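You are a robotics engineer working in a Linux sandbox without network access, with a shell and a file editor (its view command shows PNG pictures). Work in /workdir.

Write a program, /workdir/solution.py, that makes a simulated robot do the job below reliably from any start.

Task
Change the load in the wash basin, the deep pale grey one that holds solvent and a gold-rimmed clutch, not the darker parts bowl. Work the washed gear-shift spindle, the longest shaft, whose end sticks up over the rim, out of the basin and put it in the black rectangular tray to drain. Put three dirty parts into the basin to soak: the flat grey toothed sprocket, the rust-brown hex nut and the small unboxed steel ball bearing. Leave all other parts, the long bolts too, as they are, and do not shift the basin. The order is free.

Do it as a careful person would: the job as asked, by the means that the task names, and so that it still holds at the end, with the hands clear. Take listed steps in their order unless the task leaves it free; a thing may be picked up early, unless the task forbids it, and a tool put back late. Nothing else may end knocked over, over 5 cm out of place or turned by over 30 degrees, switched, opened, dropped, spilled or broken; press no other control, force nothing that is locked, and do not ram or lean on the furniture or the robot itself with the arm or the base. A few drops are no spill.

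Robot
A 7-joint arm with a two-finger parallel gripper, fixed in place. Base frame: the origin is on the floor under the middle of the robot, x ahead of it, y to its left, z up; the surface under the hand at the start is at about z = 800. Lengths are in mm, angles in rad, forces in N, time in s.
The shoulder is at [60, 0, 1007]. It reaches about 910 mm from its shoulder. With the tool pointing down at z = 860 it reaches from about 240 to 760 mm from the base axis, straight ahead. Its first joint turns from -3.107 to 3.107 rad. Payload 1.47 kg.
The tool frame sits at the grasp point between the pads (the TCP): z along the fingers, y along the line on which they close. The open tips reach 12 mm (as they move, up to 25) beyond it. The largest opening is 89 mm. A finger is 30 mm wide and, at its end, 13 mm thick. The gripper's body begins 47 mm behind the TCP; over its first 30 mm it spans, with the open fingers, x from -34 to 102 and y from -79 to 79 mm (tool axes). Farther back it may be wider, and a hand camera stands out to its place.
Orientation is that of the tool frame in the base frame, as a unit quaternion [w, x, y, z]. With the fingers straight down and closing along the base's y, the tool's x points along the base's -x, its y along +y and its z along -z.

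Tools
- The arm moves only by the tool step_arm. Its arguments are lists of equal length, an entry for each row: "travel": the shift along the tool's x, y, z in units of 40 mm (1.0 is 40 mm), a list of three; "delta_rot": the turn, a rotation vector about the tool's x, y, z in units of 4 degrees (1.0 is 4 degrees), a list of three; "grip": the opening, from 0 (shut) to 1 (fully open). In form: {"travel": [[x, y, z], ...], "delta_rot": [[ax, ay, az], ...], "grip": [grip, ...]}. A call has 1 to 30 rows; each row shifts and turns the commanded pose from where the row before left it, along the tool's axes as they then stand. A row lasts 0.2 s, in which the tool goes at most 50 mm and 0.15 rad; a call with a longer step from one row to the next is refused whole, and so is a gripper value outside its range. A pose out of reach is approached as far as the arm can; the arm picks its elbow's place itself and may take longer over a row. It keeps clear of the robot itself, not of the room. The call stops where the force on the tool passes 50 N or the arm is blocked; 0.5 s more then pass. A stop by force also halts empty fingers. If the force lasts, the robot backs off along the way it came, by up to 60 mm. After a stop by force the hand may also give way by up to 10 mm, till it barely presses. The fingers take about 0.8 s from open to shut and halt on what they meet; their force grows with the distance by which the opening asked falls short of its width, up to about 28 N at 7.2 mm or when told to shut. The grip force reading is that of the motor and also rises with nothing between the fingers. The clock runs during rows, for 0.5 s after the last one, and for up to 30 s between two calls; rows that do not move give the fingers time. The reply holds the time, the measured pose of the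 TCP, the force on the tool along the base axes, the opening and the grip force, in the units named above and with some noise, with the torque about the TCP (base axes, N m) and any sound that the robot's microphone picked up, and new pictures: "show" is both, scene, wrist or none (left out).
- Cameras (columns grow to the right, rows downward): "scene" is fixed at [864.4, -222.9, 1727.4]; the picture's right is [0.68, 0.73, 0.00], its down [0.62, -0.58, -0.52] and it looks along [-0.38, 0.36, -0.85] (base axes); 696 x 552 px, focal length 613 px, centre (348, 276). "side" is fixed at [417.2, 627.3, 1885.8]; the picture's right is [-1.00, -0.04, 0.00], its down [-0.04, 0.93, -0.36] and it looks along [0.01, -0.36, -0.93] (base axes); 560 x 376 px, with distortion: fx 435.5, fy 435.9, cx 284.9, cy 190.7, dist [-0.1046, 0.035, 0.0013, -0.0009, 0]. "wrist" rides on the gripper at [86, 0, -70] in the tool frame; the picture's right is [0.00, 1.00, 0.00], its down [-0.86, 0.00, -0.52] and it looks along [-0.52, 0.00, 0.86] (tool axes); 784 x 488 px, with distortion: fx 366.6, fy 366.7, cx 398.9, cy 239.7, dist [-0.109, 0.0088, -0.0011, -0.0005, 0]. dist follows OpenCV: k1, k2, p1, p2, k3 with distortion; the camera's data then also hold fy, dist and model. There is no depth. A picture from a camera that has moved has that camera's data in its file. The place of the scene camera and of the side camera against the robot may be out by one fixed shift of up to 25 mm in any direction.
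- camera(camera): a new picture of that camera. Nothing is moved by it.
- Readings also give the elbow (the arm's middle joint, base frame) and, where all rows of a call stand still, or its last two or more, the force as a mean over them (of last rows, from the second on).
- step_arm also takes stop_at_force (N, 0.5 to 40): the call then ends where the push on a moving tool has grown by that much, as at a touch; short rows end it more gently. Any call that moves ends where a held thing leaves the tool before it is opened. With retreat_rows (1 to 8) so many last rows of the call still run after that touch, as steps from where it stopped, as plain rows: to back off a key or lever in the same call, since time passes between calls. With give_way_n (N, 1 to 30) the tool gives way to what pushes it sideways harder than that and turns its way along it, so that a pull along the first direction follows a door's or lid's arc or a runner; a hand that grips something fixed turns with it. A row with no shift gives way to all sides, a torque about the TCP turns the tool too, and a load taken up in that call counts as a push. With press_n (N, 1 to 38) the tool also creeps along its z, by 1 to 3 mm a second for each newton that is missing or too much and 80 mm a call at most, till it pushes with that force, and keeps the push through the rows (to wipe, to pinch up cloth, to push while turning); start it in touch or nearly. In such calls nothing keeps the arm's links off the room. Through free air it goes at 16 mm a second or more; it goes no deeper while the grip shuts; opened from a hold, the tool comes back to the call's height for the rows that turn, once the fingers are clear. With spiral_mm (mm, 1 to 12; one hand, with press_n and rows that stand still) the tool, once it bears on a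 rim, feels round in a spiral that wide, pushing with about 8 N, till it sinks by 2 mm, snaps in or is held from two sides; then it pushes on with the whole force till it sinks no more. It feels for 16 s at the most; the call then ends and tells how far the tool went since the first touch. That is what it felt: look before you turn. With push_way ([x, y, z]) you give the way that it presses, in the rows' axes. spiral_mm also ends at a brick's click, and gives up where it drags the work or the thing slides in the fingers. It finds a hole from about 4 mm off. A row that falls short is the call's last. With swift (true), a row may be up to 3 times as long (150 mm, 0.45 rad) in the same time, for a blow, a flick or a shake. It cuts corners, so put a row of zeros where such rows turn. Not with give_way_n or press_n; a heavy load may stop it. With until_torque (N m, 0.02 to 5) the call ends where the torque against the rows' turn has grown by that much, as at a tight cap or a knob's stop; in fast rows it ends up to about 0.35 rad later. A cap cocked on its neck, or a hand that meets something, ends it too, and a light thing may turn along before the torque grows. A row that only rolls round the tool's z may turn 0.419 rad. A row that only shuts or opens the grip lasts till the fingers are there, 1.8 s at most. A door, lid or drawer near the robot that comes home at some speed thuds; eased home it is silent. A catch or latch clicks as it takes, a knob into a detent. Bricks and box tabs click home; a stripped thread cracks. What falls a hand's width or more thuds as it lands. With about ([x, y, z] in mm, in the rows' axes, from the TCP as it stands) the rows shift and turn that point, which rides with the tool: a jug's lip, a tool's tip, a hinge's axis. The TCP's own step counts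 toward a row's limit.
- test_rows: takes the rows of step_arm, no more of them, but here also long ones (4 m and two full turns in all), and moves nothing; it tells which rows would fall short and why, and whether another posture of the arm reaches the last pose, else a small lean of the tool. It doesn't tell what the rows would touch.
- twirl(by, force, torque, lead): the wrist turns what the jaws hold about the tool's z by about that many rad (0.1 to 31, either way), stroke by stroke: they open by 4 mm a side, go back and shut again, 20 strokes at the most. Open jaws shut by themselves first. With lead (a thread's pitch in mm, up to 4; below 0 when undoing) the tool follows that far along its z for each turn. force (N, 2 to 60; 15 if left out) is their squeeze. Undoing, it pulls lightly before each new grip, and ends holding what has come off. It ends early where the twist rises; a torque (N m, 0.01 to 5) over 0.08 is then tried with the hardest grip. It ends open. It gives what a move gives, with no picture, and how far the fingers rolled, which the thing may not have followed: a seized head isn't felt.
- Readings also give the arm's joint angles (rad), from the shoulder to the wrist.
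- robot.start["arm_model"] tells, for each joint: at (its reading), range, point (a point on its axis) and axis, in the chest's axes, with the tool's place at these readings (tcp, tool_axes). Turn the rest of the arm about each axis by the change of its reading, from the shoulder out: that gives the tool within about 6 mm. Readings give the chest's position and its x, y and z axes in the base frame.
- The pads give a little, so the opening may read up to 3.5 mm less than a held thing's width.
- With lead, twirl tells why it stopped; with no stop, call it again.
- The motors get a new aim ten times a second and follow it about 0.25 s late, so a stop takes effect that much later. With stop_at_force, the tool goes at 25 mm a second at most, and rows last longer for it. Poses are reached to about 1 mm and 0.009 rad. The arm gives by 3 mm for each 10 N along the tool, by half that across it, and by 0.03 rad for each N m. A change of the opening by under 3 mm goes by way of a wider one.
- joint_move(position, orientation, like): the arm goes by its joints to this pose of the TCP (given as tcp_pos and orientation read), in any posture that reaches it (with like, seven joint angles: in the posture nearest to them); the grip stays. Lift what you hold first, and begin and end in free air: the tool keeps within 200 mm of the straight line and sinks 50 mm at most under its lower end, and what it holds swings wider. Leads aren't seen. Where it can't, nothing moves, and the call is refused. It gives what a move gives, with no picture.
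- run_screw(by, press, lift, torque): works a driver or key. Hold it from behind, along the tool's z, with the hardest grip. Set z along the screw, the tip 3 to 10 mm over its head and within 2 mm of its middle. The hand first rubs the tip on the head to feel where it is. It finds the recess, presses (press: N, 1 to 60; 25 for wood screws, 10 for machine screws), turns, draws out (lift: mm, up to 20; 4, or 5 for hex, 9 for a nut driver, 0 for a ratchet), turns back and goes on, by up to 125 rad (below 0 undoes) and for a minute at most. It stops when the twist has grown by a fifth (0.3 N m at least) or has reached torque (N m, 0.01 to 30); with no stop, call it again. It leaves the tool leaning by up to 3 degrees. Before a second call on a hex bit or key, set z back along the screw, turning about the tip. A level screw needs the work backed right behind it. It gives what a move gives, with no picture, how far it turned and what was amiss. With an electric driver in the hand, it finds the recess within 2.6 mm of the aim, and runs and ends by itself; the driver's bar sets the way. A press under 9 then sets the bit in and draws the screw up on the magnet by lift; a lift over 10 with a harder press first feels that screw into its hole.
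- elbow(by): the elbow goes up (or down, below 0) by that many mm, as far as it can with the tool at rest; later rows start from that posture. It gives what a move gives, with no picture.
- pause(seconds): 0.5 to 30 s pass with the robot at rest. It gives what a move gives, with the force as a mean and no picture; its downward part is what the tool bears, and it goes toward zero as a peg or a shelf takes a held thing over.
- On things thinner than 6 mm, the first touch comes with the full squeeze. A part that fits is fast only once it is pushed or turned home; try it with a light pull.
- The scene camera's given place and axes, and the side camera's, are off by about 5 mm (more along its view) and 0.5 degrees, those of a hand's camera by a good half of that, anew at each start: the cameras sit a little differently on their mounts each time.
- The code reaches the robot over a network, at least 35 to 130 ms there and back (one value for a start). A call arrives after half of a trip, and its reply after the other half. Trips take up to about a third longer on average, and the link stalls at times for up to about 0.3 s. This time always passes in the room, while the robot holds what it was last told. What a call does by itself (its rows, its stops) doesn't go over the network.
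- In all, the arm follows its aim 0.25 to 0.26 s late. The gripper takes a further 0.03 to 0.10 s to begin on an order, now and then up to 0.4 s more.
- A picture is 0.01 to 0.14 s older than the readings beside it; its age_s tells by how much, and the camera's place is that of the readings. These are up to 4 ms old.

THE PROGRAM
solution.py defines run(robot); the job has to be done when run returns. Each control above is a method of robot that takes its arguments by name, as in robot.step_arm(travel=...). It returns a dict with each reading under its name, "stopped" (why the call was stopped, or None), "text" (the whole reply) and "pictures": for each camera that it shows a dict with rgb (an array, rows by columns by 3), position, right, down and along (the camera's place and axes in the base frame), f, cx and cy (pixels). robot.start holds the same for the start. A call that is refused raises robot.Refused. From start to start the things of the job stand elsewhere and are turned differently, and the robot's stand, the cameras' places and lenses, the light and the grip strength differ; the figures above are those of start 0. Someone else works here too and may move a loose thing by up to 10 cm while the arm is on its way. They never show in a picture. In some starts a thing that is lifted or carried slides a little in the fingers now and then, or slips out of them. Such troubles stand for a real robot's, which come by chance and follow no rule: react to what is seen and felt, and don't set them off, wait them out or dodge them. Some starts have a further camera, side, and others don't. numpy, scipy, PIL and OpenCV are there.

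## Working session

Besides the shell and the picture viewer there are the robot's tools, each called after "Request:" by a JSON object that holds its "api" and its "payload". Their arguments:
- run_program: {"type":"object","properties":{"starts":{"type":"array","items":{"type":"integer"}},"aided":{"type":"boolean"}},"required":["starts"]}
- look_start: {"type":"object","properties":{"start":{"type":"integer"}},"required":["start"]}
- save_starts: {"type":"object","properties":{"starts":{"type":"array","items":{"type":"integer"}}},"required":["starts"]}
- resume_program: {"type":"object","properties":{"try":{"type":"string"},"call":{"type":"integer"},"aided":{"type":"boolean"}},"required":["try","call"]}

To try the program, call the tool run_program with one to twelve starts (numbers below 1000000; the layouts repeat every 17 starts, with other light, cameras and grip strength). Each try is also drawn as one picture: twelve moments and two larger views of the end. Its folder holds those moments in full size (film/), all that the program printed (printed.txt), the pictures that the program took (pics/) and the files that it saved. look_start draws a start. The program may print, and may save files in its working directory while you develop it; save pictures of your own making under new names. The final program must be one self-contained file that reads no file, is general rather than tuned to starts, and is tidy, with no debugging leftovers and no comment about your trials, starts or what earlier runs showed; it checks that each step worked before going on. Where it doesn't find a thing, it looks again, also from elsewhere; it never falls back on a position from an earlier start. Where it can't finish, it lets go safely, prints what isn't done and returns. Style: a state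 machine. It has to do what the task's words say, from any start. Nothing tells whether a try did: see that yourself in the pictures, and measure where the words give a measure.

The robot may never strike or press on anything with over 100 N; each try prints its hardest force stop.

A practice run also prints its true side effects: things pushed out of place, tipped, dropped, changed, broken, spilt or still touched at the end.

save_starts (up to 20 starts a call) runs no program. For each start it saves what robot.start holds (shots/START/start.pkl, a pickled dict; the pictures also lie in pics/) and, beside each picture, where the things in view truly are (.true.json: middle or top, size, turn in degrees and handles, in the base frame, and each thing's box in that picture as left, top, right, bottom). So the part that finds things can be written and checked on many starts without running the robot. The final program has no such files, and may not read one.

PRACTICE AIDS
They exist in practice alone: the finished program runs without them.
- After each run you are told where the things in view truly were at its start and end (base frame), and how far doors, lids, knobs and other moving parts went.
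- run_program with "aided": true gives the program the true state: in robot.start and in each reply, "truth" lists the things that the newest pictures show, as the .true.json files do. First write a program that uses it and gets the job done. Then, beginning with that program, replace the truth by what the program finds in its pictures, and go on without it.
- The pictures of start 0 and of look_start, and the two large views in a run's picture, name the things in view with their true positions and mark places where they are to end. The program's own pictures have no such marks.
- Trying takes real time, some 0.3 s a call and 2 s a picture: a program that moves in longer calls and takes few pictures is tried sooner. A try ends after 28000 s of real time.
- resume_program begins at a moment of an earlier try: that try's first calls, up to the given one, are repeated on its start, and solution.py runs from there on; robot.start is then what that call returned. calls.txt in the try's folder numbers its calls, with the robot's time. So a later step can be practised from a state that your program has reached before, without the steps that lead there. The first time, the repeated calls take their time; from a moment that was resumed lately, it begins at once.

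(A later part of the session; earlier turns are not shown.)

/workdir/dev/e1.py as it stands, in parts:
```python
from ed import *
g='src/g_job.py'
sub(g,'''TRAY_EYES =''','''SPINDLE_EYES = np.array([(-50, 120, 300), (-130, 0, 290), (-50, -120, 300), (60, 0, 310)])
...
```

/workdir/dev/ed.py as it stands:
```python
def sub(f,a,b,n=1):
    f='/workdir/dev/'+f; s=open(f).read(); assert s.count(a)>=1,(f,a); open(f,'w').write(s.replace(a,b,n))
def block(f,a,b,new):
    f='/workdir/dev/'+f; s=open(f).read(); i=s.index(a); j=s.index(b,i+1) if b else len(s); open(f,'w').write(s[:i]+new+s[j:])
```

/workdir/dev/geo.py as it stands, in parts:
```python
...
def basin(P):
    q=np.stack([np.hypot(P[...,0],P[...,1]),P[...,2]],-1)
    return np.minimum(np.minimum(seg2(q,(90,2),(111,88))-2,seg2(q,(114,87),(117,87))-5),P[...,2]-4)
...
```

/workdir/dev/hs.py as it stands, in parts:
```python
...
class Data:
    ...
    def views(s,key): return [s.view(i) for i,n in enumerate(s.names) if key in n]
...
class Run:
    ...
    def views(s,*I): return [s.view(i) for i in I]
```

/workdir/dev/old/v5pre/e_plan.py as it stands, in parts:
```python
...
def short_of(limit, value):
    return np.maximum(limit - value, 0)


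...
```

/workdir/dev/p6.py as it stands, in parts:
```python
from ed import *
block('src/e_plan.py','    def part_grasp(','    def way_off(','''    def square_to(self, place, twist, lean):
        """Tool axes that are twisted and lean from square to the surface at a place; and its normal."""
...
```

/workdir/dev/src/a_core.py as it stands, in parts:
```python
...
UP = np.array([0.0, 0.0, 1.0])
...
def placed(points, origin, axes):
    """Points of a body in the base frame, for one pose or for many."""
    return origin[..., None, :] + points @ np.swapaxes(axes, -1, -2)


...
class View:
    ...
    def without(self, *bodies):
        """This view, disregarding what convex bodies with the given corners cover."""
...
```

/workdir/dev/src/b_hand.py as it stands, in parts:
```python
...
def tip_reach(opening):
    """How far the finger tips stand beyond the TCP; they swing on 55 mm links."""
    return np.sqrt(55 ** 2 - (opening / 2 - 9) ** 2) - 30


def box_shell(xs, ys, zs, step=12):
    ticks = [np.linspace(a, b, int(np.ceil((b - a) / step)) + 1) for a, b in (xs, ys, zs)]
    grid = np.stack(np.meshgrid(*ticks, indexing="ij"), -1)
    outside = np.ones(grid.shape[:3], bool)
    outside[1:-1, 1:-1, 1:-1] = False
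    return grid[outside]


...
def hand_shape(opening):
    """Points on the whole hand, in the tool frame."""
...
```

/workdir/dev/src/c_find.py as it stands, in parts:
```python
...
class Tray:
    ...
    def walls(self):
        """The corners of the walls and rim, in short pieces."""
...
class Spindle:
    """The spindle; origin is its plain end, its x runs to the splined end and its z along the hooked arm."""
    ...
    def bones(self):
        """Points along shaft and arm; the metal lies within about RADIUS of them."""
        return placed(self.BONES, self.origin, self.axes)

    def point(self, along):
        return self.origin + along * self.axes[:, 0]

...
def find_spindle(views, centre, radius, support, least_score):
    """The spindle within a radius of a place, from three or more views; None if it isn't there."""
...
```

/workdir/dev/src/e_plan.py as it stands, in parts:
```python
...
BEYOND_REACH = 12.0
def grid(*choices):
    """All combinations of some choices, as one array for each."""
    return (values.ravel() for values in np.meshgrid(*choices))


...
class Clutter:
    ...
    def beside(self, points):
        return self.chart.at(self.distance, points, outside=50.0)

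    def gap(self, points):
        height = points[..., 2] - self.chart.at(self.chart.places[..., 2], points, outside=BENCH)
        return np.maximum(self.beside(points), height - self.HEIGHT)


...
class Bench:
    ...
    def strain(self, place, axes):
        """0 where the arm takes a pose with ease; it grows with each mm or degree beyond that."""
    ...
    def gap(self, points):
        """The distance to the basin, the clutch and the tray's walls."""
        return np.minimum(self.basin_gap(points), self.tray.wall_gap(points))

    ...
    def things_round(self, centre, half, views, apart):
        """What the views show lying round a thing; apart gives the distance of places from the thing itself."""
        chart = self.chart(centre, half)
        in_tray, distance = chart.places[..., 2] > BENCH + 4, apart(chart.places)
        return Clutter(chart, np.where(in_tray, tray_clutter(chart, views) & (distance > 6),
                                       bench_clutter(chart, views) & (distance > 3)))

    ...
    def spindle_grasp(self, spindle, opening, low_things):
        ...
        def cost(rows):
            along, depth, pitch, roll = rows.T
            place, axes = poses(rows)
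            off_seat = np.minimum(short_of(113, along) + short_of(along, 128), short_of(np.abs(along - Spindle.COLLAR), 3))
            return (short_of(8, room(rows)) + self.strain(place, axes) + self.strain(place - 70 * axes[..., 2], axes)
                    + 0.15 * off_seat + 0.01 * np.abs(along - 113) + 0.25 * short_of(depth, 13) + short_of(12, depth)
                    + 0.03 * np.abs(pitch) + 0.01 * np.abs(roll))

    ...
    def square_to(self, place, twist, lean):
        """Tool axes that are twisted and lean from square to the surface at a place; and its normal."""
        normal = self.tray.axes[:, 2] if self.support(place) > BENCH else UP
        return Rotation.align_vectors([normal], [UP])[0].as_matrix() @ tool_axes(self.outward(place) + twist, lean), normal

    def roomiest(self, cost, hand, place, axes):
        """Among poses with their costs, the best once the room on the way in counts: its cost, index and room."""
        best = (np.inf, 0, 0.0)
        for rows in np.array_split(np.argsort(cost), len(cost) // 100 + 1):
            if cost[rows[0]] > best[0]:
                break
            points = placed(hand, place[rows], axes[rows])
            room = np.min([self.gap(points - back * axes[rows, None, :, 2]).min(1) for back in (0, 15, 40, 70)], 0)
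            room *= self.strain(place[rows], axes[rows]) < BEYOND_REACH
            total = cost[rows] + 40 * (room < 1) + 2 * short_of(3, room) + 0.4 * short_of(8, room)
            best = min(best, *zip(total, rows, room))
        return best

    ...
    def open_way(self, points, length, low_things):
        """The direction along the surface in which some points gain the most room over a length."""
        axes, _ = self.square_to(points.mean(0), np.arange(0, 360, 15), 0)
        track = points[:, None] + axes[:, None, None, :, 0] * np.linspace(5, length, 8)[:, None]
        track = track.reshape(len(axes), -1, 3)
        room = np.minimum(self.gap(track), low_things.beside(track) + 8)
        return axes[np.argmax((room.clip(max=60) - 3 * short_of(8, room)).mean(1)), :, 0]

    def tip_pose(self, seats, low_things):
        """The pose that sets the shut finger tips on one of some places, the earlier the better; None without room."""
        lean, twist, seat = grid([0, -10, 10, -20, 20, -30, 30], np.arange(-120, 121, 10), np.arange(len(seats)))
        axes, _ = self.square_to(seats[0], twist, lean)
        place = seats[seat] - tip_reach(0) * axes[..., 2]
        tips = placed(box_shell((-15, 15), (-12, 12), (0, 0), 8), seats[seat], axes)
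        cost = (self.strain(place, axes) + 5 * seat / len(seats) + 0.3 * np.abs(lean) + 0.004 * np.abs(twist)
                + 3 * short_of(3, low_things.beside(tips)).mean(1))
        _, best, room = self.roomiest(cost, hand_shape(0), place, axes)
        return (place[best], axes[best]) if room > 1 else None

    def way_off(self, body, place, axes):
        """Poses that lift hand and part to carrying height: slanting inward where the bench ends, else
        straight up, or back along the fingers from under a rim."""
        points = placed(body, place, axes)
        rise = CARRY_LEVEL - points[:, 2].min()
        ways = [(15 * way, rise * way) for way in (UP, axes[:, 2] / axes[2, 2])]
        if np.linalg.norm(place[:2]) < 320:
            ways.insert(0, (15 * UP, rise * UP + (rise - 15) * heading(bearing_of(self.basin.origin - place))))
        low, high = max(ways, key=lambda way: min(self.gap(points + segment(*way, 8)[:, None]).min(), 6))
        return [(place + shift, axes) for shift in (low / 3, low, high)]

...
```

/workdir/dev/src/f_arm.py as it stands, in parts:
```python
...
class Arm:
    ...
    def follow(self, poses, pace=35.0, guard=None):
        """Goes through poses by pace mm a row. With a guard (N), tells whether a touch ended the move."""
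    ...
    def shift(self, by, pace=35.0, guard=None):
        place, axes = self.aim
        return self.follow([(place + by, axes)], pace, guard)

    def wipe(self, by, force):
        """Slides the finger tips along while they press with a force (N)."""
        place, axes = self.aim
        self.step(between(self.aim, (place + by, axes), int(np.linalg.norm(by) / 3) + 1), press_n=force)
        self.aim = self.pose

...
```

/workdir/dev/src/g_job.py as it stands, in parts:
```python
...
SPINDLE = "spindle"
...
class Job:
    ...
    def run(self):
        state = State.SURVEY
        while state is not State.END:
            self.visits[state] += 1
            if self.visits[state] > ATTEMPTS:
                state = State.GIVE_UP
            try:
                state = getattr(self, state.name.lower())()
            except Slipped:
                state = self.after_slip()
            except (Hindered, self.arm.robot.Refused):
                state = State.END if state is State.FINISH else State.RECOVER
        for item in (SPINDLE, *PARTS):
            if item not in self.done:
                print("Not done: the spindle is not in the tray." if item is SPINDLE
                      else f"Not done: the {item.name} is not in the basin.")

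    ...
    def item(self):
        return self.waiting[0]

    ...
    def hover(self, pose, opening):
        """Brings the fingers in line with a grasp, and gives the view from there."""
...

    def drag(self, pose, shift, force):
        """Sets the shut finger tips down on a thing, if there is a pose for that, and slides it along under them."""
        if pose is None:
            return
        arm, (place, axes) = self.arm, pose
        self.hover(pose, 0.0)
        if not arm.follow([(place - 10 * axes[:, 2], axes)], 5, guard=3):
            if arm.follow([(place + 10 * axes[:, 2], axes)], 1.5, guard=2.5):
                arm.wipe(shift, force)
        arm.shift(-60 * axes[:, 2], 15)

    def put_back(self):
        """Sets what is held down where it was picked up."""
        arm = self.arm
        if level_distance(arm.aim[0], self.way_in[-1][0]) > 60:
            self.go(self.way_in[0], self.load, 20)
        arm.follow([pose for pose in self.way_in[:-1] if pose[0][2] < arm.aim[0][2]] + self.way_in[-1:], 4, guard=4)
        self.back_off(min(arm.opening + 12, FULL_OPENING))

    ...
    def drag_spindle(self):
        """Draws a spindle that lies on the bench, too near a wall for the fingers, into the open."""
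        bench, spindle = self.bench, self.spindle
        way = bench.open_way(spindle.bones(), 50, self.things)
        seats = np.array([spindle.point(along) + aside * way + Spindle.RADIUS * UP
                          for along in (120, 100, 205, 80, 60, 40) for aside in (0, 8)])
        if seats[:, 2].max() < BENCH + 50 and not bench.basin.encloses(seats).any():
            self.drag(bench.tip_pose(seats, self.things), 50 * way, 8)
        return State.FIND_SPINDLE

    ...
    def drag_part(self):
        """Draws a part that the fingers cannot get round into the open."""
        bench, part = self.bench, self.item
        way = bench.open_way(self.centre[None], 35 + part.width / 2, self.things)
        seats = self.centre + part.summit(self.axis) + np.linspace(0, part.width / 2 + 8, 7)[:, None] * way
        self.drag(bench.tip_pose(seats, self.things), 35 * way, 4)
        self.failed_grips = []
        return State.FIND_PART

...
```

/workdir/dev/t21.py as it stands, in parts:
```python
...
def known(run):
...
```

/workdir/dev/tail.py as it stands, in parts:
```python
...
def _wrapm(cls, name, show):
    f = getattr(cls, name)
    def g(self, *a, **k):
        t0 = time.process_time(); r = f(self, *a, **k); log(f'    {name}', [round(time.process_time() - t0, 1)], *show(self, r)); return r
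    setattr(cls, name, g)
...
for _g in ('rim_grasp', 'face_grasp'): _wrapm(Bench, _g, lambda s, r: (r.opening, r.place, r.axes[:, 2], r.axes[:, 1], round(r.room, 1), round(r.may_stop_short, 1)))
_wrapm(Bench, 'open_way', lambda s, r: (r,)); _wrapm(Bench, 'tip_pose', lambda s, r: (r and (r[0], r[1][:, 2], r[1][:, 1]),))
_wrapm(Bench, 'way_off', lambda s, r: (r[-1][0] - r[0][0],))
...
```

```bash
cd /workdir/dev; cat ed.py; cat > e2.py <<'EOF'
from ed import *
f='src/e_plan.py'
sub(f,'''    def roomiest(self, cost, hand, place, axes):
        """Among poses with their costs, the best once the room on the way in counts: its cost, index and room."""''',
'''    def roomiest(self, cost, hand, place, axes, shifts=()):
        """Among poses with costs, the best once the room on the way in and at some shifts counts: cost, index, room."""''')
sub(f,'''            room = np.min([self.gap(points - back * axes[rows, None, :, 2]).min(1) for back in (0, 15, 40, 70)], 0)
''','''            way_in = [-back * axes[rows, None, :, 2] for back in (0, 15, 40, 70)]
            room = np.min([self.gap(points + shift).min(1) for shift in (*way_in, *shifts)], 0)
''')
block(f,'    def tip_pose(self','    def way_off(self','''    def drag_stroke(self, seats, shift, low_things):
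        """The pose that sets the shut finger tips on one of some places, the earlier the better, and as much
        of a shift as the hand has room for from there; None if it has none."""
        lean, twist, seat = grid([0, -10, 10, -20, 20, -30, 30], np.arange(-120, 121, 10), np.arange(len(seats)))
        axes, _ = self.square_to(seats[0], twist, lean)
        place = seats[seat] - tip_reach(0) * axes[..., 2]
        tips = placed(box_shell((-15, 15), (-12, 12), (0, 0), 8), seats[seat], axes)
        cost = (self.strain(place, axes) + 5 * seat / len(seats) + 0.3 * np.abs(lean) + 0.004 * np.abs(twist)
                + 3 * short_of(3, low_things.beside(tips)).mean(1))
        for stroke in (shift, 0.6 * shift, 0.3 * shift):
            at_end = self.strain(place + stroke - 60 * axes[..., 2], axes)
            _, best, room = self.roomiest(cost + 3 * at_end, hand_shape(0), place, axes, (stroke / 2, stroke))
            if room > 1 and at_end[best] < BEYOND_REACH:
                return (place[best], axes[best]), stroke
        return None

''')
sub(f,'''+ 0.15 * off_seat + 0.01''','''+ 0.15 * off_seat + short_of(along, 176) + 0.01''')
f='src/g_job.py'
block(f,'    def drag(self, pose','    def put_back(self','''    def drag(self, seats, shift, force):
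        """Sets the shut finger tips down on one of some seats on a thing, and slides it along under them."""
        stroke = self.bench.drag_stroke(seats, shift, self.things)
        if stroke is None:
            return
        arm, ((place, axes), shift) = self.arm, stroke
        self.hover((place, axes), 0.0)
        if not arm.follow([(place - 10 * axes[:, 2], axes)], 5, guard=3):
            if arm.follow([(place + 10 * axes[:, 2], axes)], 1.5, guard=2.5):
                arm.wipe(shift, force)
        arm.shift(-60 * axes[:, 2], 15)

''')
sub(f,'self.drag(bench.tip_pose(seats, self.things), 50 * way, 8)','self.drag(seats, 50 * way, 8)')
sub(f,'self.drag(bench.tip_pose(seats, self.things), 35 * way, 4)','self.drag(seats, 35 * way, 4)')
sub('tail.py',"_wrapm(Bench, 'tip_pose', lambda s, r: (r and (r[0], r[1][:, 2], r[1][:, 1]),))","_wrapm(Bench, 'drag_stroke', lambda s, r: (r and (r[0][0], r[0][1][:, 2], r[0][1][:, 1], r[1]),))")
EOF
python e2.py; cat build.sh; cat t21.py; cat src/d_parts.py
```

```text
def sub(f,a,b,n=1):
    f='/workdir/dev/'+f; s=open(f).read(); assert s.count(a)>=1,(f,a); open(f,'w').write(s.replace(a,b,n))
def block(f,a,b,new):
    f='/workdir/dev/'+f; s=open(f).read(); i=s.index(a); j=s.index(b,i+1) if b else len(s); open(f,'w').write(s[:i]+new+s[j:])
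#!/bin/bash
cd /workdir/dev
cat src/[a-g]_*.py > /workdir/solution.py
[ "$1" = final ] || cat tail.py $1 >> /workdir/solution.py
python -m pyflakes /workdir/solution.py 2>/dev/null; python -c "import ast;ast.parse(open('/workdir/solution.py').read())"; wc -l /workdir/solution.py
from hs import *
import re
def known(run):
    L=open(f'/workdir/runs/{run}/log.txt').read().split('\n'); R=Run(run); b=Bench(np.array([60,0,1007.]))
    R.b=b; R.L=L
    def pics(state,k=0,item=None):
        out=[];on=False
        for l in L:
            if re.match('[A-Z_]+ ',l):
                on=l.split()[0]==state and (item is None or item in l)
                if on: out.append([])
            elif on and l.strip().startswith('pic'): out[-1].append(int(l.split()[1]))
        return out[k]
    R.pics=pics
    b.tray=tray_candidates(R.views(*range(6)))[0].refit(R.views(*pics('FIND_TRAY')),4)[0]
    V=R.views(*pics('FIND_BASIN')); b.basin=basin_candidates(R.views(*range(6)))[0].refit(V)[0]; b.clutch=find_clutch(V,b.basin)
    return R
if __name__=='__main__':
  ims=[]
  for run,item,p,k in (('008_start2','bearing',2,0),('008_start9','bearing',2,0),('008_start11','bearing',2,0),('008_start12','bearing',2,0)):
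    R=known(run); b=R.b; V=R.views(*R.pics('FIND_PART',k,item)[-2:]); part=PARTS[p]
    c=np.array(V[0].T[['front sprocket','rusty nut','worn ball bearing'][p]]['centre']); _,top=locate_part(part,V,c+part.thickness/2*UP,35)
    chart=b.chart(top,120); m=clutter(chart,V)&(np.linalg.norm((chart.places-top)[...,:2],axis=-1)>part.width/2+4); th=Clutter(chart,m)
    foot=top*[1,1,0]+b.support(top)*UP; t=time.time(); op,pl,ax=b.part_grasp(part,foot,th,[])
    print(run,item,top,op,pl,ax[:,2],'tw %.0f'%b.twist(pl,ax),'room %.1f'%b.gap(placed(hand_shape(op),pl,ax)).min(),b.way_off(part,pl+15*UP,ax,th.bulky()),round(time.time()-t,1))
    im=V[0].read(V[0].rgb,chart.places)[...,::-1].copy(); m=th.bulky().taken; im[m]=im[m]*.5+[0,0,127]
    H=placed(hand_shape(op),pl,ax); 
    for q in H[H[:,2]<foot[2]+15]: cv2.circle(im,tuple((q-chart.places[0,0])[:2].round().astype(int)),1,(0,255,0),-1)
    ims.append(cv2.resize(im[::-1],None,fx=1.4,fy=1.4))
  sheet(ims,4)


def polar_kernel(chart, radius):
    ticks = np.arange(-int(radius / chart.step) - 1, int(radius / chart.step) + 2) * chart.step
    x, y = np.meshgrid(ticks, ticks)
    return np.hypot(x, y), np.arctan2(y, x)


def band(distance, radius, width):
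    weight = np.exp(-((distance - radius) / width) ** 2)
    return weight / weight.sum()


def filtered(layer, kernel):
    return cv2.filter2D(layer, -1, kernel.astype(np.float32))


def rings(*radii):
    return joined(*[circle(radius, 0, 120) for radius in radii])


def sprocket_likeness(chart, view):
    """Edges that zigzag fourteen times round a hub with concentric edges."""
    field = chart.edges(view)
    distance, angle = polar_kernel(chart, 34)
    rim = band(distance, 27.8, 2.2)
    teeth = np.hypot(*(filtered(field[..., 1], rim * wave * np.cos(2 * angle))
                       - filtered(field[..., 0], rim * wave * np.sin(2 * angle))
                       for wave in (np.cos(14 * angle), np.sin(14 * angle))))
    hub = chart.match(field, rings(9.5, 9.5, 13.5, 22), 0.8)
    return np.minimum(3 * teeth, 1.3 * teeth + 0.7 * hub)


def bearing_likeness(chart, view):
    """Two bright races with a duller shield between them, and nothing concentric beyond."""
    light = np.log(view.read(view.grey, chart.places) + 10)
    distance, _ = polar_kernel(chart, 18)
    shield = filtered(light, band(distance, 11.7, 1))
    races = np.minimum(*(filtered(light, band(distance, radius, 0.8)) - shield for radius in (8.6, 14.6)))
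    field = chart.edges(view)
    round_edges = np.minimum(chart.match(field, rings(7.3, 9.8), 0.8), chart.match(field, rings(13.7, 16), 0.8))
    beyond = np.maximum(chart.match(field, rings(22), 1), 0)
    rusty = filtered(rust_layer(chart, view), band(distance, 9, 2))
    return 0.8 * round_edges - 0.3 * beyond + 0.3 * np.tanh(races / 0.06) - 0.6 * rusty


def rust_layer(chart, view):
    rgb = view.read(view.rgb, chart.places)
    red, green, blue = np.moveaxis(rgb, -1, 0) / (rgb.mean(2) + 20)
    orange = np.minimum(red - green - 0.5 * np.maximum(green - blue - 0.2, 0), 3 * (green - blue))
    return np.clip(orange / 0.15 - 0.7, 0, 1)


def nut_likeness(chart, view):
    """A rust-coloured patch of the nut's size that stands alone."""
    rust = rust_layer(chart, view)
    distance, _ = polar_kernel(chart, 28)
    bore = chart.match(chart.edges(view), rings(5.5, 5.5, 10.8), 0.6)
    patch = filtered(rust, band(distance, 7.5, 2.5))
    return patch * (0.7 + 0.4 * bore) - 2 * filtered(rust, band(distance, 24, 3))


def toothed(root, tip, teeth):
    """Points and tangents of a level, toothed outline."""
    angles = np.arange(4 * teeth + 1) * 90 / teeth
    corners = np.resize([root, root, tip, tip], len(angles))[:, None] * heading(angles)
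    return (corners[1:] + corners[:-1]) / 2, unit(np.diff(corners, axis=0))


def face_rings(*radii):
    return joined(*[circle(radius, 0, 16) for radius in radii])


@dataclass(frozen=True, eq=False)
class Part:
    """A dirty part. A convincing likeness names it anywhere, a plausible one near where it was last.

    A part whose likeness holds only while it lies flat has the outlines of its rim and its face as well.
    """
    name: str
    width: float
    thickness: float
    narrowest: float
    likeness: object
    convincing: float
    plausible: float
    rim: tuple = None
    face: tuple = None

    def shape(self, axis):
        """Points round the part, from its centre."""
        points = np.vstack([circle(self.width / 2, side * self.thickness / 2, 12)[0] for side in (1, -1)])
        return Rotation.align_vectors([axis], [UP])[0].apply(points)

    def summit(self, axis):
        """The middle of the part's highest face or edge, from its centre."""
        points = self.shape(axis)
        return points[points[:, 2] > points[:, 2].max() - 3].mean(0)


PARTS = (Part("sprocket", 60.0, 7.0, 50.0, sprocket_likeness, 0.42, 0.33, toothed(26, 29.7, 14), face_rings(9.5, 13.5, 22)),
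         Part("ball bearing", 32.0, 9.0, 26.0, bearing_likeness, 0.62, 0.58, circle(16, 0, 24), face_rings(7.3, 9.8, 13.7)),
         Part("hex nut", 23.0, 12.0, 9.0, nut_likeness, 0.62, 0.42))


def sightings(part, view, centre, half, step):
    """Places where one view shows something like the part: (likeness, the middle of its top), best first."""
    chart = Chart(centre, half + part.width / 2, step)
    steep = unit(view.eye - chart.places)[..., 2] > 0.62
    inside = np.abs(chart.places - centre).max(-1) <= half
    score = part.likeness(chart, view) * view.read(view.clear, chart.places) * (steep & inside)
    return [(value, place) for place, value in chart.peaks(score, 30, 4)]


def part_leads(part, views, basin):
    """The likeliest places for the part outside the basin, from views over the bench."""
    seen = [found for view in views for x, y in itertools.product((-200, 200), repeat=2)
            for found in sightings(part, view, view.eye * [1, 1, 0] + [x, y, BENCH + 13], 200, 1.0)]
    leads = []
    for score, place in sorted(seen, key=lambda found: -found[0]):
        if (score > 0.7 * part.plausible and not basin.encloses(place)
                and all(np.linalg.norm(place - lead) > 30 for lead in leads)):
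            leads.append(place)
    return leads[:4]


def changed_spots(part, changes, basin, near):
    """Places outside the basin where views agree on a change of the part's size; those near a place count most."""
    chart = Chart(near * [1, 1, 0] + (BENCH + 15) * UP, 400, 2.0)
    disc = polar_kernel(chart, part.width / 2)[0] < part.width / 2
    votes = sum(view.read(cv2.erode(view.clear, np.ones((9, 9))), chart.places) for view in changes)
    voters = sum(view.read(np.ones_like(view.clear), chart.places) for view in changes)
    distance = level_distance(chart.places, near)
    score = filtered((votes / (voters + 1)) ** 2, disc / disc.sum()) / (1 + distance / 200)
    outside = basin.radius_of(chart.places) > Basin.RIM - 20
    return [place for place, value in chart.peaks(score * outside, 50, 4) if value > 0.02]


def locate_part(part, views, near, half):
    """The part's likeness and the middle of its top, from views that look at it from different sides."""
    def crossing(view, points, height):
        return view.eye + (points - view.eye) * ((height - view.eye[2]) / (points[..., 2] - view.eye[2]))[..., None]

    best = (-1.0, near)
    for level in near[2] + np.arange(0, 95, 15):
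        chart = Chart(near * [1, 1, 0] + level * UP, half + 50, 0.5)
        layers = [part.likeness(chart, view) * view.read(view.clear, chart.places) for view in views]
        inside = level_distance(chart.places, near) < half
        for first, layer in zip(views, layers):
            for place, _ in chart.peaks(layer * inside, 20, 2):
                line = crossing(first, place, np.arange(max(level - 10, near[2] - 4), level + 10, 0.5))
                score = np.mean([chart.at(other, crossing(view, line, level)[None])[0]
                                 for view, other in zip(views, layers)], 0)
                best = max(best, (score.max(), line[score.argmax()]), key=lambda found: found[0])
    return best


def pose_scores(part, views, centres, axes, blur):
    """How well the views show the part in each of some poses: its rims, its near face and the streaks on its side.

    Edges must show both lengthwise and crosswise, which those of a long, straight thing do not.
    """
    rim, face = ([vectors @ np.swapaxes(axes, 1, 2) for vectors in outline] for outline in (part.rim, part.face))
    axis = axes[:, None, :, 2]
    total = weight = 0
    for view in views:
        toward = unit(view.eye - centres)[:, None]
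        facing, on_side = dot(toward, axis), np.clip(2 * dot(toward, unit(rim[0])), 0, 1)
        to_face, lengthwise = np.sign(facing)[..., None] * part.thickness / 2 * axis, unit(np.cross(axis, toward))
        for (points, tangents), shift, seen in ((rim, to_face, 1), (rim, -to_face, on_side), (face, to_face, np.abs(facing)),
                                                ((rim[0], axis), 0, on_side * (1 - np.abs(facing)))):
            share = dot(tangents, lengthwise) ** 2 / (1.001 - dot(tangents, toward) ** 2)
            weights = np.stack([share, 1 - share]) * seen
            total += (weights * view.support(centres[:, None] + shift + points, tangents, blur)).sum(-1)
            weight += weights.sum(-1)
    return 0.6 * (total / weight).min(0) + 0.4 * (total / weight).mean(0)


def fallen_part(part, views, foot, half):
    """The part in any pose over a place of the surface: how well it fits, its centre and its upward axis."""
    def poses(rows):
        axes = turned(rows[:, 3:] * [1, 1, 0]) @ turned(rows[:, 3:] * UP)
        resting = (part.thickness * np.abs(axes[:, 2, 2]) + part.width * np.hypot(*axes[:, 2, :2].T)) / 2
        return foot + np.column_stack([rows[:, :2], resting + np.abs(rows[:, 2]) - 3]), axes

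    def cost(blur):
        return lambda rows: -pose_scores(part, views, *poses(rows), blur)

    tried = np.random.default_rng(0).uniform([-half, -half, 0, -90, -90, 0], [half, half, 1, 90, 90, 360], (15000, 6))
    tried[:, 2] = 2 + 25 * tried[:, 2] ** 3
    fits = list(zip(tried, np.concatenate([cost(2.5)(rows) for rows in np.array_split(tried, 40)])))
    for keep, blur, spread in ((24, 2.5, 1.0), (8, 1.6, 1.0), (3, 1.0, 0.4)):
        fits = [minimise(cost(blur), row, spread * np.array([2.5, 2.5, 2.5, 12, 12, 10]), 7, 70)
                for row, _ in sorted(fits, key=lambda fit: fit[1])[:keep]]
    row, misfit = min(fits, key=lambda fit: fit[1])
    centre, axes = (x[0] for x in poses(row[None]))
    return -misfit, centre, axes[:, 2] * np.sign(axes[2, 2])


def bench_clutter(chart, views):
    """Where something lies on the mottled bench: yellower, greener or paler than it from every side."""
    least, places = np.inf, chart.places + 5 * UP
    for view in views:
        red, green, blue = np.moveaxis(cv2.GaussianBlur(view.read(view.rgb, places), (0, 0), 1.2), -1, 0)
        light = (red + green + blue) / 3 + 25
        look = np.dstack([(red + green - 2 * blue) / light, (2 * green - red - blue) / light, np.log(light)])
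        least = np.minimum(least, np.where(view.read(view.clear, places)[..., None] > 0.99, look, np.inf))
    seen = np.isfinite(least[..., 0])
    differs = seen & (least - np.percentile(least[seen], 35, axis=0) > [0.13, 0.06, 0.55]).any(2)
    return patches(ndimage.binary_opening(ndimage.binary_closing(differs), iterations=2), 120 / chart.step ** 2)


def tray_clutter(chart, views):
    """Where something lies on the tray's smooth floor: sharp edges that every view puts at the same place."""
    agreed = np.full(chart.places.shape[:2], np.inf)
    for view in views:
        rgb = view.read(view.rgb, chart.places)
        light = np.sqrt(rgb.mean(2) + 10)
        sharp = 0
        for layer in (light, (rgb[..., 0] - rgb[..., 2]) / light):
            fine, coarse = (cv2.GaussianBlur(layer, (0, 0), blur / chart.step) for blur in (0.8, 2.5))
            sharp = np.maximum(sharp, np.abs(fine - coarse))
        hidden = ndimage.binary_dilation(view.read(view.clear, chart.places) < 0.99, iterations=7)
        agreed = np.minimum(agreed, np.where(hidden, np.inf, ndimage.maximum_filter(sharp, int(3 / chart.step))))
    return patches(ndimage.binary_closing((agreed > 0.16) & np.isfinite(agreed), iterations=2), 70 / chart.step ** 2)


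def basin_floor(chart, views, soaking):
    """How fully the basin's floor is taken (0 to 1): bare floor is dark, and thin things show faintly.

    soaking gives the place of each part that has been put there; under the solvent it looks dark too.
    """
    brush = cv2.getStructuringElement(cv2.MORPH_ELLIPSE, (int(13 / chart.step) | 1,) * 2)
    taken = 1.0
    for view in views:
        light = np.log(cv2.GaussianBlur(view.read(view.grey, chart.places), (0, 0), 0.7 / chart.step) + 6)
        faint = light - cv2.morphologyEx(light, cv2.MORPH_OPEN, brush) > 0.22
        bright = (light > np.percentile(light, 12) + 0.8) | (view.read(view.clear, chart.places) < 0.99)
        taken = np.minimum(taken, cv2.morphologyEx(np.maximum(0.25 * faint, bright), cv2.MORPH_CLOSE, brush))
    for part, place in soaking.items():
        taken[level_distance(chart.places, place) < part.width / 2] = 1.0
    return taken


def newcomer(part, basin, views, earlier):
    """Where a patch of the part's size has changed most in or on the basin, and by how much.

    The views agree on a thing only at its own height, and not at all on the solvent's ripples.
    """
    found = []
    for height in range(12, 110, 8):
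        chart = Chart(basin.origin + height * UP, 150, 1.0)
        now, then = (np.log([cv2.GaussianBlur(view.read(view.rgb, chart.places), (0, 0), 1) + 15 for view in seen])
                     for seen in (views, earlier))
        clear = np.array([view.read(view.clear, chart.places) > 0.99 for view in views])
        inside = basin.radius_of(chart.places) < 90 + 0.4 * height
        change = np.median((now - then) * clear[..., None], 0)
        change = np.clip(change - np.median(change[inside], 0), -0.7, 0.7)
        disc = polar_kernel(chart, part.width / 2)[0] < part.width / 2
        strength = np.abs(filtered(change, disc / disc.sum())).max(2)
        found += chart.peaks(strength * inside * (1 - 0.002 * height), 30, 1)
    return max(found, key=lambda item: item[1])
```

```bash
cd /workdir/dev; ./build.sh f1.py; cat f1.py; cat > t70.py <<'EOF'
from t21 import *
R=known('025_start118'); b=R.b
for ids,lead in (((13,14,15,16),(661,352,800)),((18,19,20,21),(676,360,800))):
    V=R.views(*ids); sp=find_spindle([v.without(*b.tray.walls()) for v in V],np.array(lead,float),130,b.support,0.4)
    th=b.things_round(sp.point(115),170,V,lambda p: sp.gap(p)-3)
    way=b.open_way(sp.bones(),50,th)
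    seats=np.array([sp.point(along)+aside*way+Spindle.RADIUS*UP for along in (120,100,205,80,60,40) for aside in (0,8)])
    t=time.time(); r=b.drag_stroke(seats,50*way,th); print(way, r and (r[0][0],r[0][1][:,2],r[1]), time.time()-t)
EOF
python t70.py
```

```text
2045 /workdir/solution.py
import zlib
_done = set()
def FAULT(s, k):
    key = zlib.crc32(str(s.start['tcp_pos'] + s.start['joint angles'] + s.start['wrist_force']).encode())
    rnd = np.random.default_rng([key, len(_done), 1])
    state, item = _NOW
    n = len(k['grip'])
    if item in _done or k['grip'][0] > 0 or n < 5: return None
    early = rnd.uniform() < 0.4
    if state == 'LAY_SPINDLE' and n > 11:
        _done.add(item); return int(n * rnd.uniform(0.25, 0.7))
    if state == 'CARRY_PART' and (early or n > 11):
        _done.add(item); return max(1, int(n * rnd.uniform(0.05, 0.75))) if n > 11 else n - 3
[0.88 0.48 0.  ] (array([665.79, 339.71, 838.85]), array([ 0.34, -0.01, -0.94]), array([43.84, 24.04,  0.  ])) 0.7203083038330078
[0.88 0.48 0.  ] (array([680.25, 345.12, 837.66]), array([ 0.34, -0.07, -0.94]), array([43.95, 23.84,  0.  ])) 0.3013589382171631
```

```bash
cd /workdir/dev; python - <<'EOF'
from ed import *
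sub('src/g_job.py','''                print("Not done: the spindle is not in the tray." if item is SPINDLE
                      else f"Not done: the {item.name} is not in the basin.")''','''                print("Not done: the spindle was not seen to end in the tray." if item is SPINDLE
                      else f"Not done: the {item.name} was not seen to end in the basin.")''')
EOF
./build.sh f1.py
```

```text
2045 /workdir/solution.py
```

Request:
{"api": "run_program", "payload": {"starts": [120,121,122,123,124,125], "aided": true}}

```text
start 120: the program ran to its end; ended at 1000 s after 449 calls; force stops 0; side effects: none; picture: runs/026_start120/film.png
truly, at the start (base frame, mm): gear-shift spindle middle [842.0, 155.0, 847.0], turned 50.0 degrees; drain tray middle [492.0, 300.0, 833.0], turned 180.0 degrees; front sprocket middle [451.0, 253.0, 812.0], turned -178.0 degrees; wash basin middle [804.0, 155.0, 846.0], turned 90.0 degrees; rusty nut middle [445.0, 169.0, 814.0], turned -178.0 degrees; worn ball bearing middle [316.0, 21.0, 804.0], turned -146.0 degrees; sprocket cover middle [468.0, 0.0, 825.0], turned 90.0 degrees; worn ball bearing inner race middle [316.0, 21.0, 804.0], turned to 0.0 degrees (shut 0.0, open 360.0); clutch cover middle [510.0, -252.0, 842.0], turned 90.0 degrees; flat screwdriver middle [225.0, -200.0, 815.0], turned 92.0 degrees; kick-start lever middle [647.0, 1.0, 815.0], turned 90.0 degrees; kick-start lever boss middle [634.0, 114.0, 811.0], turned to -0.0 degrees (shut 0.0, open -95.0); long flange bolt middle [502.0, 246.0, 816.0], turned -51.0 degrees
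truly, at the end (base frame, mm): gear-shift spindle middle [515.0, 318.0, 825.0], turned 116.0 degrees; drain tray middle [491.0, 300.0, 833.0], turned 180.0 degrees; front sprocket middle [779.0, 112.0, 809.0], turned 53.0 degrees; wash basin middle [804.0, 155.0, 846.0], turned 90.0 degrees; rusty nut middle [876.0, 186.0, 815.0], turned 19.0 degrees; worn ball bearing middle [741.0, 116.0, 814.0], turned -126.0 degrees; sprocket cover middle [468.0, 0.0, 825.0], turned 90.0 degrees; clutch cover middle [510.0, -252.0, 842.0], turned 90.0 degrees; long flange bolt middle [493.0, 245.0, 818.0], turned -48.0 degrees; kick-start lever boss middle [634.0, 114.0, 811.0], turned to -0.0 degrees (shut 0.0, open -95.0); kick-start lever middle [647.0, 1.0, 815.0], turned 90.0 degrees; flat screwdriver middle [225.0, -200.0, 815.0], turned 92.0 degrees
truly, parts that move: worn ball bearing inner race turns from 0 (shut) to 360 (open) degrees: 0 at the start, 0 to 2.6 on the way, 2.6 at the end; kick-start lever boss turns from 0 (shut) to -95 (open) degrees: -0 at the start, -0 to -0 on the way, -0 at the end; caliper slider slides from 0 (shut) to 150 (open) mm: -0 at the start, -0 to -0 on the way, -0 at the end; bearing box lid turns from 0 (shut) to 150 (open) degrees: -0 at the start, -0 to -0 on the way, -0 at the end; degreaser bottle trigger turns from 0 (shut) to 20 (open) degrees: -0 at the start, -0 to -0 on the way, -0 at the end; bearing box lid turns from 0 (shut) to 150 (open) degrees: -0 at the start, -0 to -0 on the way, -0 at the end; bearing box lid turns from 0 (shut) to 150 (open) degrees: -0 at the start, -0 to -0 on the way, -0 at the end; tester contact finger turns from 0 (shut) to 110 (open) degrees: 110 at the start, 110 to 110 on the way, 110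 at the end

start 121: the program ran to its end; ended at 761 s after 361 calls; force stops 0; side effects: none; picture: runs/026_start121/film.png
truly, at the start (base frame, mm): gear-shift spindle middle [842.0, 155.0, 847.0], turned 50.0 degrees; drain tray middle [492.0, 300.0, 833.0], turned 180.0 degrees; front sprocket middle [451.0, 254.0, 812.0], turned -178.0 degrees; wash basin middle [804.0, 156.0, 846.0], turned 90.0 degrees; rusty nut middle [444.0, 170.0, 814.0], turned -178.0 degrees; worn ball bearing middle [215.0, 104.0, 804.0], turned -10.0 degrees; rubber mallet middle [260.0, 320.0, 829.0], turned 94.0 degrees; long flange bolt middle [433.0, 411.0, 812.0], turned -92.0 degrees; long flange bolt middle [417.0, 334.0, 811.0], turned -110.0 degrees; caliper slider middle [361.0, 521.0, 803.0], slid to -0.0 (shut 0.0, open 150.0); vernier caliper middle [370.0, 599.0, 803.0], turned 90.0 degrees; tester contact finger middle [431.0, 760.0, 973.0], turned to 110.0 degrees (shut 0.0, open 110.0)
truly, at the end (base frame, mm): gear-shift spindle middle [513.0, 301.0, 834.0], turned 119.0 degrees; drain tray middle [495.0, 303.0, 834.0], turned -180.0 degrees; front sprocket middle [780.0, 117.0, 809.0], turned -124.0 degrees; wash basin middle [804.0, 155.0, 846.0], turned 90.0 degrees; rusty nut middle [734.0, 143.0, 810.0], turned -146.0 degrees; worn ball bearing middle [854.0, 177.0, 808.0], turned 148.0 degrees; sprocket cover middle [468.0, 1.0, 825.0], turned 90.0 degrees; clutch cover middle [510.0, -252.0, 842.0], turned 90.0 degrees; long flange bolt middle [496.0, 247.0, 820.0], turned -56.0 degrees; kick-start lever boss middle [634.0, 114.0, 811.0], turned to -0.0 degrees (shut 0.0, open -95.0); kick-start lever middle [647.0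, 1.0, 815.0], turned 90.0 degrees; flat screwdriver middle [225.0, -200.0, 815.0], turned 92.0 degrees
truly, parts that move: caliper slider slides from 0 (shut) to 150 (open) mm: -0 at the start, -0 to -0 on the way, -0 at the end; tester contact finger turns from 0 (shut) to 110 (open) degrees: 110 at the start, 110 to 110 on the way, 110 at the end; worn ball bearing inner race turns from 0 (shut) to 360 (open) degrees: 0 at the start, 0 to 1.4 on the way, 1.4 at the end; kick-start lever boss turns from 0 (shut) to -95 (open) degrees: -0 at the start, -0 to -0 on the way, -0 at the end; degreaser bottle trigger turns from 0 (shut) to 20 (open) degrees: -0 at the start, -0 to -0 on the way, -0 at the end; bearing box lid turns from 0 (shut) to 150 (open) degrees: -0 at the start, -0 to -0 on the way, -0 at the end; bearing box lid turns from 0 (shut) to 150 (open) degrees: -0 at the start, -0 to -0 on the way, -0 at the end; bearing box lid turns from 0 (shut) to 150 (open) degrees: -0 at the start, -0 to -0 on the way, -0 at the end

start 122: the program ran to its end; ended at 1176 s after 510 calls; force stops 0; side effects: shift spindle was dropped, not set down; picture: runs/026_start122/film.png
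truly, at the start (base frame, mm): gear-shift spindle middle [842.0, 205.0, 847.0], turned 50.0 degrees; drain tray middle [492.0, 350.0, 833.0], turned 180.0 degrees; front sprocket middle [451.0, 304.0, 812.0], turned -178.0 degrees; wash basin middle [804.0, 206.0, 846.0], turned 90.0 degrees; rusty nut middle [444.0, 220.0, 814.0], turned -178.0 degrees; worn ball bearing middle [221.0, 54.0, 804.0], turned 19.0 degrees; sprocket cover middle [468.0, 51.0, 825.0], turned 90.0 degrees; clutch cover middle [510.0, -202.0, 842.0], turned 90.0 degrees; flat screwdriver middle [225.0, -150.0, 815.0], turned 92.0 degrees; worn ball bearing inner race middle [221.0, 54.0, 804.0], turned to 0.0 degrees (shut 0.0, open 360.0)
truly, at the end (base frame, mm): gear-shift spindle middle [621.0, 330.0, 806.0], turned 80.0 degrees; drain tray middle [489.0, 350.0, 832.0], turned 180.0 degrees; front sprocket middle [780.0, 167.0, 809.0], turned -125.0 degrees; wash basin middle [804.0, 206.0, 846.0], turned 90.0 degrees; rusty nut middle [862.0, 233.0, 815.0], turned -4.0 degrees; worn ball bearing middle [725.0, 188.0, 820.0], turned -121.0 degrees; sprocket cover middle [468.0, 51.0, 825.0], turned 90.0 degrees; clutch cover middle [510.0, -202.0, 842.0], turned 90.0 degrees; flat screwdriver middle [225.0, -150.0, 815.0], turned 92.0 degrees; kick-start lever middle [647.0, 51.0, 815.0], turned 90.0 degrees; kick-start lever boss middle [634.0, 164.0, 811.0], turned to -0.0 degrees (shut 0.0, open -95.0)
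truly, parts that move: worn ball bearing inner race turns from 0 (shut) to 360 (open) degrees: 0 at the start, 0 to 0 on the way, 0 at the end; kick-start lever boss turns from 0 (shut) to -95 (open) degrees: -0 at the start, -0 to -0 on the way, -0 at the end; degreaser bottle trigger turns from 0 (shut) to 20 (open) degrees: -0 at the start, -0 to -0 on the way, -0 at the end; caliper slider slides from 0 (shut) to 150 (open) mm: -0 at the start, -0 to -0 on the way, -0 at the end; bearing box lid turns from 0 (shut) to 150 (open) degrees: -0 at the start, -0 to -0 on the way, -0 at the end; bearing box lid turns from 0 (shut) to 150 (open) degrees: -0 at the start, -0 to -0 on the way, -0 at the end; bearing box lid turns from 0 (shut) to 150 (open) degrees: -0 at the start, -0 to -0 on the way, -0 at the end; tester contact finger turns from 0 (shut) to 110 (open) degrees: 110 at the start, 110 to 110 on the way, 110 at the end
Not done: the spindle was not seen to end in the tray.

start 123: the program ran to its end; ended at 669 s after 296 calls; force stops 0; side effects: none; picture: runs/026_start123/film.png
truly, at the start (base frame, mm): gear-shift spindle middle [842.0, 255.0, 847.0], turned 50.0 degrees; drain tray middle [492.0, 400.0, 833.0], turned 180.0 degrees; front sprocket middle [451.0, 353.0, 812.0], turned -178.0 degrees; wash basin middle [804.0, 255.0, 846.0], turned 90.0 degrees; rusty nut middle [445.0, 269.0, 814.0], turned -178.0 degrees; worn ball bearing middle [319.0, 193.0, 804.0], turned 78.0 degrees; clutch cover middle [510.0, -152.0, 842.0], turned 90.0 degrees; flat screwdriver middle [225.0, -100.0, 815.0], turned 92.0 degrees; sprocket cover middle [468.0, 100.0, 825.0], turned 90.0 degrees; oil-filter rotor cover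 middle [695.0, -207.0, 875.0], turned 93.0 degrees
truly, at the end (base frame, mm): gear-shift spindle middle [526.0, 430.0, 817.0], turned 113.0 degrees; drain tray middle [493.0, 400.0, 833.0], turned 180.0 degrees; front sprocket middle [769.0, 211.0, 809.0], turned 20.0 degrees; wash basin middle [804.0, 255.0, 846.0], turned 90.0 degrees; rusty nut middle [727.0, 251.0, 810.0], turned -128.0 degrees; worn ball bearing middle [854.0, 278.0, 813.0], turned 126.0 degrees; sprocket cover middle [468.0, 100.0, 825.0], turned 90.0 degrees; clutch cover middle [510.0, -152.0, 842.0], turned 90.0 degrees; flat screwdriver middle [225.0, -100.0, 815.0], turned 92.0 degrees; kick-start lever middle [647.0, 101.0, 815.0], turned 90.0 degrees; oil-filter rotor cover middle [695.0, -207.0, 875.0], turned 93.0 degrees; kick-start lever boss middle [634.0, 214.0, 811.0], turned to -0.0 degrees (shut 0.0, open -95.0)
truly, parts that move: worn ball bearing inner race turns from 0 (shut) to 360 (open) degrees: 0 at the start, 0 to 0 on the way, -0 at the end; kick-start lever boss turns from 0 (shut) to -95 (open) degrees: -0 at the start, -0 to -0 on the way, -0 at the end; degreaser bottle trigger turns from 0 (shut) to 20 (open) degrees: -0 at the start, -0 to -0 on the way, -0 at the end; caliper slider slides from 0 (shut) to 150 (open) mm: -0 at the start, -0 to -0 on the way, -0 at the end; bearing box lid turns from 0 (shut) to 150 (open) degrees: -0 at the start, -0 to -0 on the way, -0 at the end; bearing box lid turns from 0 (shut) to 150 (open) degrees: -0 at the start, -0 to -0 on the way, -0 at the end; bearing box lid turns from 0 (shut) to 150 (open) degrees: -0 at the start, -0 to -0 on the way, -0 at the end

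start 124: the program ran to its end; ended at 643 s after 308 calls; force stops 0; side effects: none; picture: runs/026_start124/film.png
truly, at the start (base frame, mm): gear-shift spindle middle [842.0, 155.0, 847.0], turned 50.0 degrees; drain tray middle [492.0, 300.0, 833.0], turned 180.0 degrees; front sprocket middle [451.0, 254.0, 812.0], turned -178.0 degrees; wash basin middle [804.0, 156.0, 846.0], turned 90.0 degrees; rusty nut middle [444.0, 170.0, 814.0], turned -178.0 degrees; worn ball bearing middle [309.0, 49.0, 804.0], turned 173.0 degrees; sprocket cover middle [468.0, 1.0, 825.0], turned 90.0 degrees; worn ball bearing inner race middle [309.0, 49.0, 804.0], turned to 0.0 degrees (shut 0.0, open 360.0); clutch cover middle [510.0, -252.0, 842.0], turned 90.0 degrees; flat screwdriver middle [225.0, -200.0, 815.0], turned 92.0 degrees
truly, at the end (base frame, mm): gear-shift spindle middle [495.0, 287.0, 818.0], turned 117.0 degrees; drain tray middle [493.0, 301.0, 833.0], turned 180.0 degrees; front sprocket middle [780.0, 118.0, 809.0], turned -162.0 degrees; wash basin middle [804.0, 155.0, 846.0], turned 90.0 degrees; rusty nut middle [866.0, 186.0, 810.0], turned 176.0 degrees; worn ball bearing middle [736.0, 133.0, 808.0], turned -12.0 degrees; sprocket cover middle [468.0, 1.0, 825.0], turned 90.0 degrees; clutch cover middle [510.0, -252.0, 842.0], turned 90.0 degrees; long flange bolt middle [502.0, 247.0, 818.0], turned -51.0 degrees; kick-start lever boss middle [634.0, 114.0, 811.0], turned to -0.0 degrees (shut 0.0, open -95.0); kick-start lever middle [647.0, 1.0, 815.0], turned 90.0 degrees; flat screwdriver middle [225.0, -200.0, 815.0], turned 92.0 degrees
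truly, parts that move: worn ball bearing inner race turns from 0 (shut) to 360 (open) degrees: 0 at the start, 0 to 0 on the way, 0 at the end; kick-start lever boss turns from 0 (shut) to -95 (open) degrees: -0 at the start, -0 to -0 on the way, -0 at the end; caliper slider slides from 0 (shut) to 150 (open) mm: -0 at the start, -0 to -0 on the way, -0 at the end; bearing box lid turns from 0 (shut) to 150 (open) degrees: -0 at the start, -0 to -0 on the way, -0 at the end; degreaser bottle trigger turns from 0 (shut) to 20 (open) degrees: -0 at the start, -0 to -0 on the way, -0 at the end; bearing box lid turns from 0 (shut) to 150 (open) degrees: -0 at the start, -0 to -0 on the way, -0 at the end; bearing box lid turns from 0 (shut) to 150 (open) degrees: -0 at the start, -0 to -0 on the way, -0 at the end

start 125: the program ran to its end; ended at 1032 s after 468 calls; force stops 1, the hardest at 50 N; side effects: none; picture: runs/026_start125/film.png
truly, at the start (base frame, mm): gear-shift spindle middle [842.0, 205.0, 847.0], turned 50.0 degrees; drain tray middle [492.0, 350.0, 833.0], turned 180.0 degrees; front sprocket middle [451.0, 303.0, 812.0], turned -178.0 degrees; wash basin middle [804.0, 205.0, 846.0], turned 90.0 degrees; rusty nut middle [445.0, 219.0, 814.0], turned -178.0 degrees; worn ball bearing middle [222.0, 114.0, 804.0], turned 93.0 degrees; rubber mallet middle [260.0, 370.0, 829.0], turned 94.0 degrees; long flange bolt middle [417.0, 384.0, 811.0], turned -110.0 degrees; long flange bolt middle [433.0, 461.0, 812.0], turned -92.0 degrees; caliper slider middle [361.0, 570.0, 803.0], slid to -0.0 (shut 0.0, open 150.0)
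truly, at the end (base frame, mm): gear-shift spindle middle [529.0, 367.0, 817.0], turned -62.0 degrees; drain tray middle [491.0, 349.0, 833.0], turned 179.0 degrees; front sprocket middle [773.0, 156.0, 809.0], turned -82.0 degrees; wash basin middle [804.0, 205.0, 846.0], turned 90.0 degrees; rusty nut middle [727.0, 192.0, 810.0], turned 74.0 degrees; worn ball bearing middle [855.0, 227.0, 812.0], turned 126.0 degrees; sprocket cover middle [468.0, 50.0, 825.0], turned 90.0 degrees; clutch cover middle [510.0, -202.0, 842.0], turned 90.0 degrees; flat screwdriver middle [225.0, -150.0, 815.0], turned 92.0 degrees; kick-start lever middle [647.0, 51.0, 815.0], turned 90.0 degrees; kick-start lever boss middle [634.0, 164.0, 811.0], turned to -0.0 degrees (shut 0.0, open -95.0); long flange bolt middle [496.0, 295.0, 818.0], turned -51.0 degrees
truly, parts that move: caliper slider slides from 0 (shut) to 150 (open) mm: -0 at the start, -0 to -0 on the way, -0 at the end; worn ball bearing inner race turns from 0 (shut) to 360 (open) degrees: 0 at the start, 0 to 0 on the way, 0 at the end; kick-start lever boss turns from 0 (shut) to -95 (open) degrees: -0 at the start, -0 to -0 on the way, -0 at the end; degreaser bottle trigger turns from 0 (shut) to 20 (open) degrees: -0 at the start, -0 to -0 on the way, -0 at the end; bearing box lid turns from 0 (shut) to 150 (open) degrees: -0 at the start, -0 to -0 on the way, -0 at the end; bearing box lid turns from 0 (shut) to 150 (open) degrees: -0 at the start, -0 to -0 on the way, -0 at the end; bearing box lid turns from 0 (shut) to 150 (open) degrees: -0 at the start, -0 to -0 on the way, -0 at the end
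```

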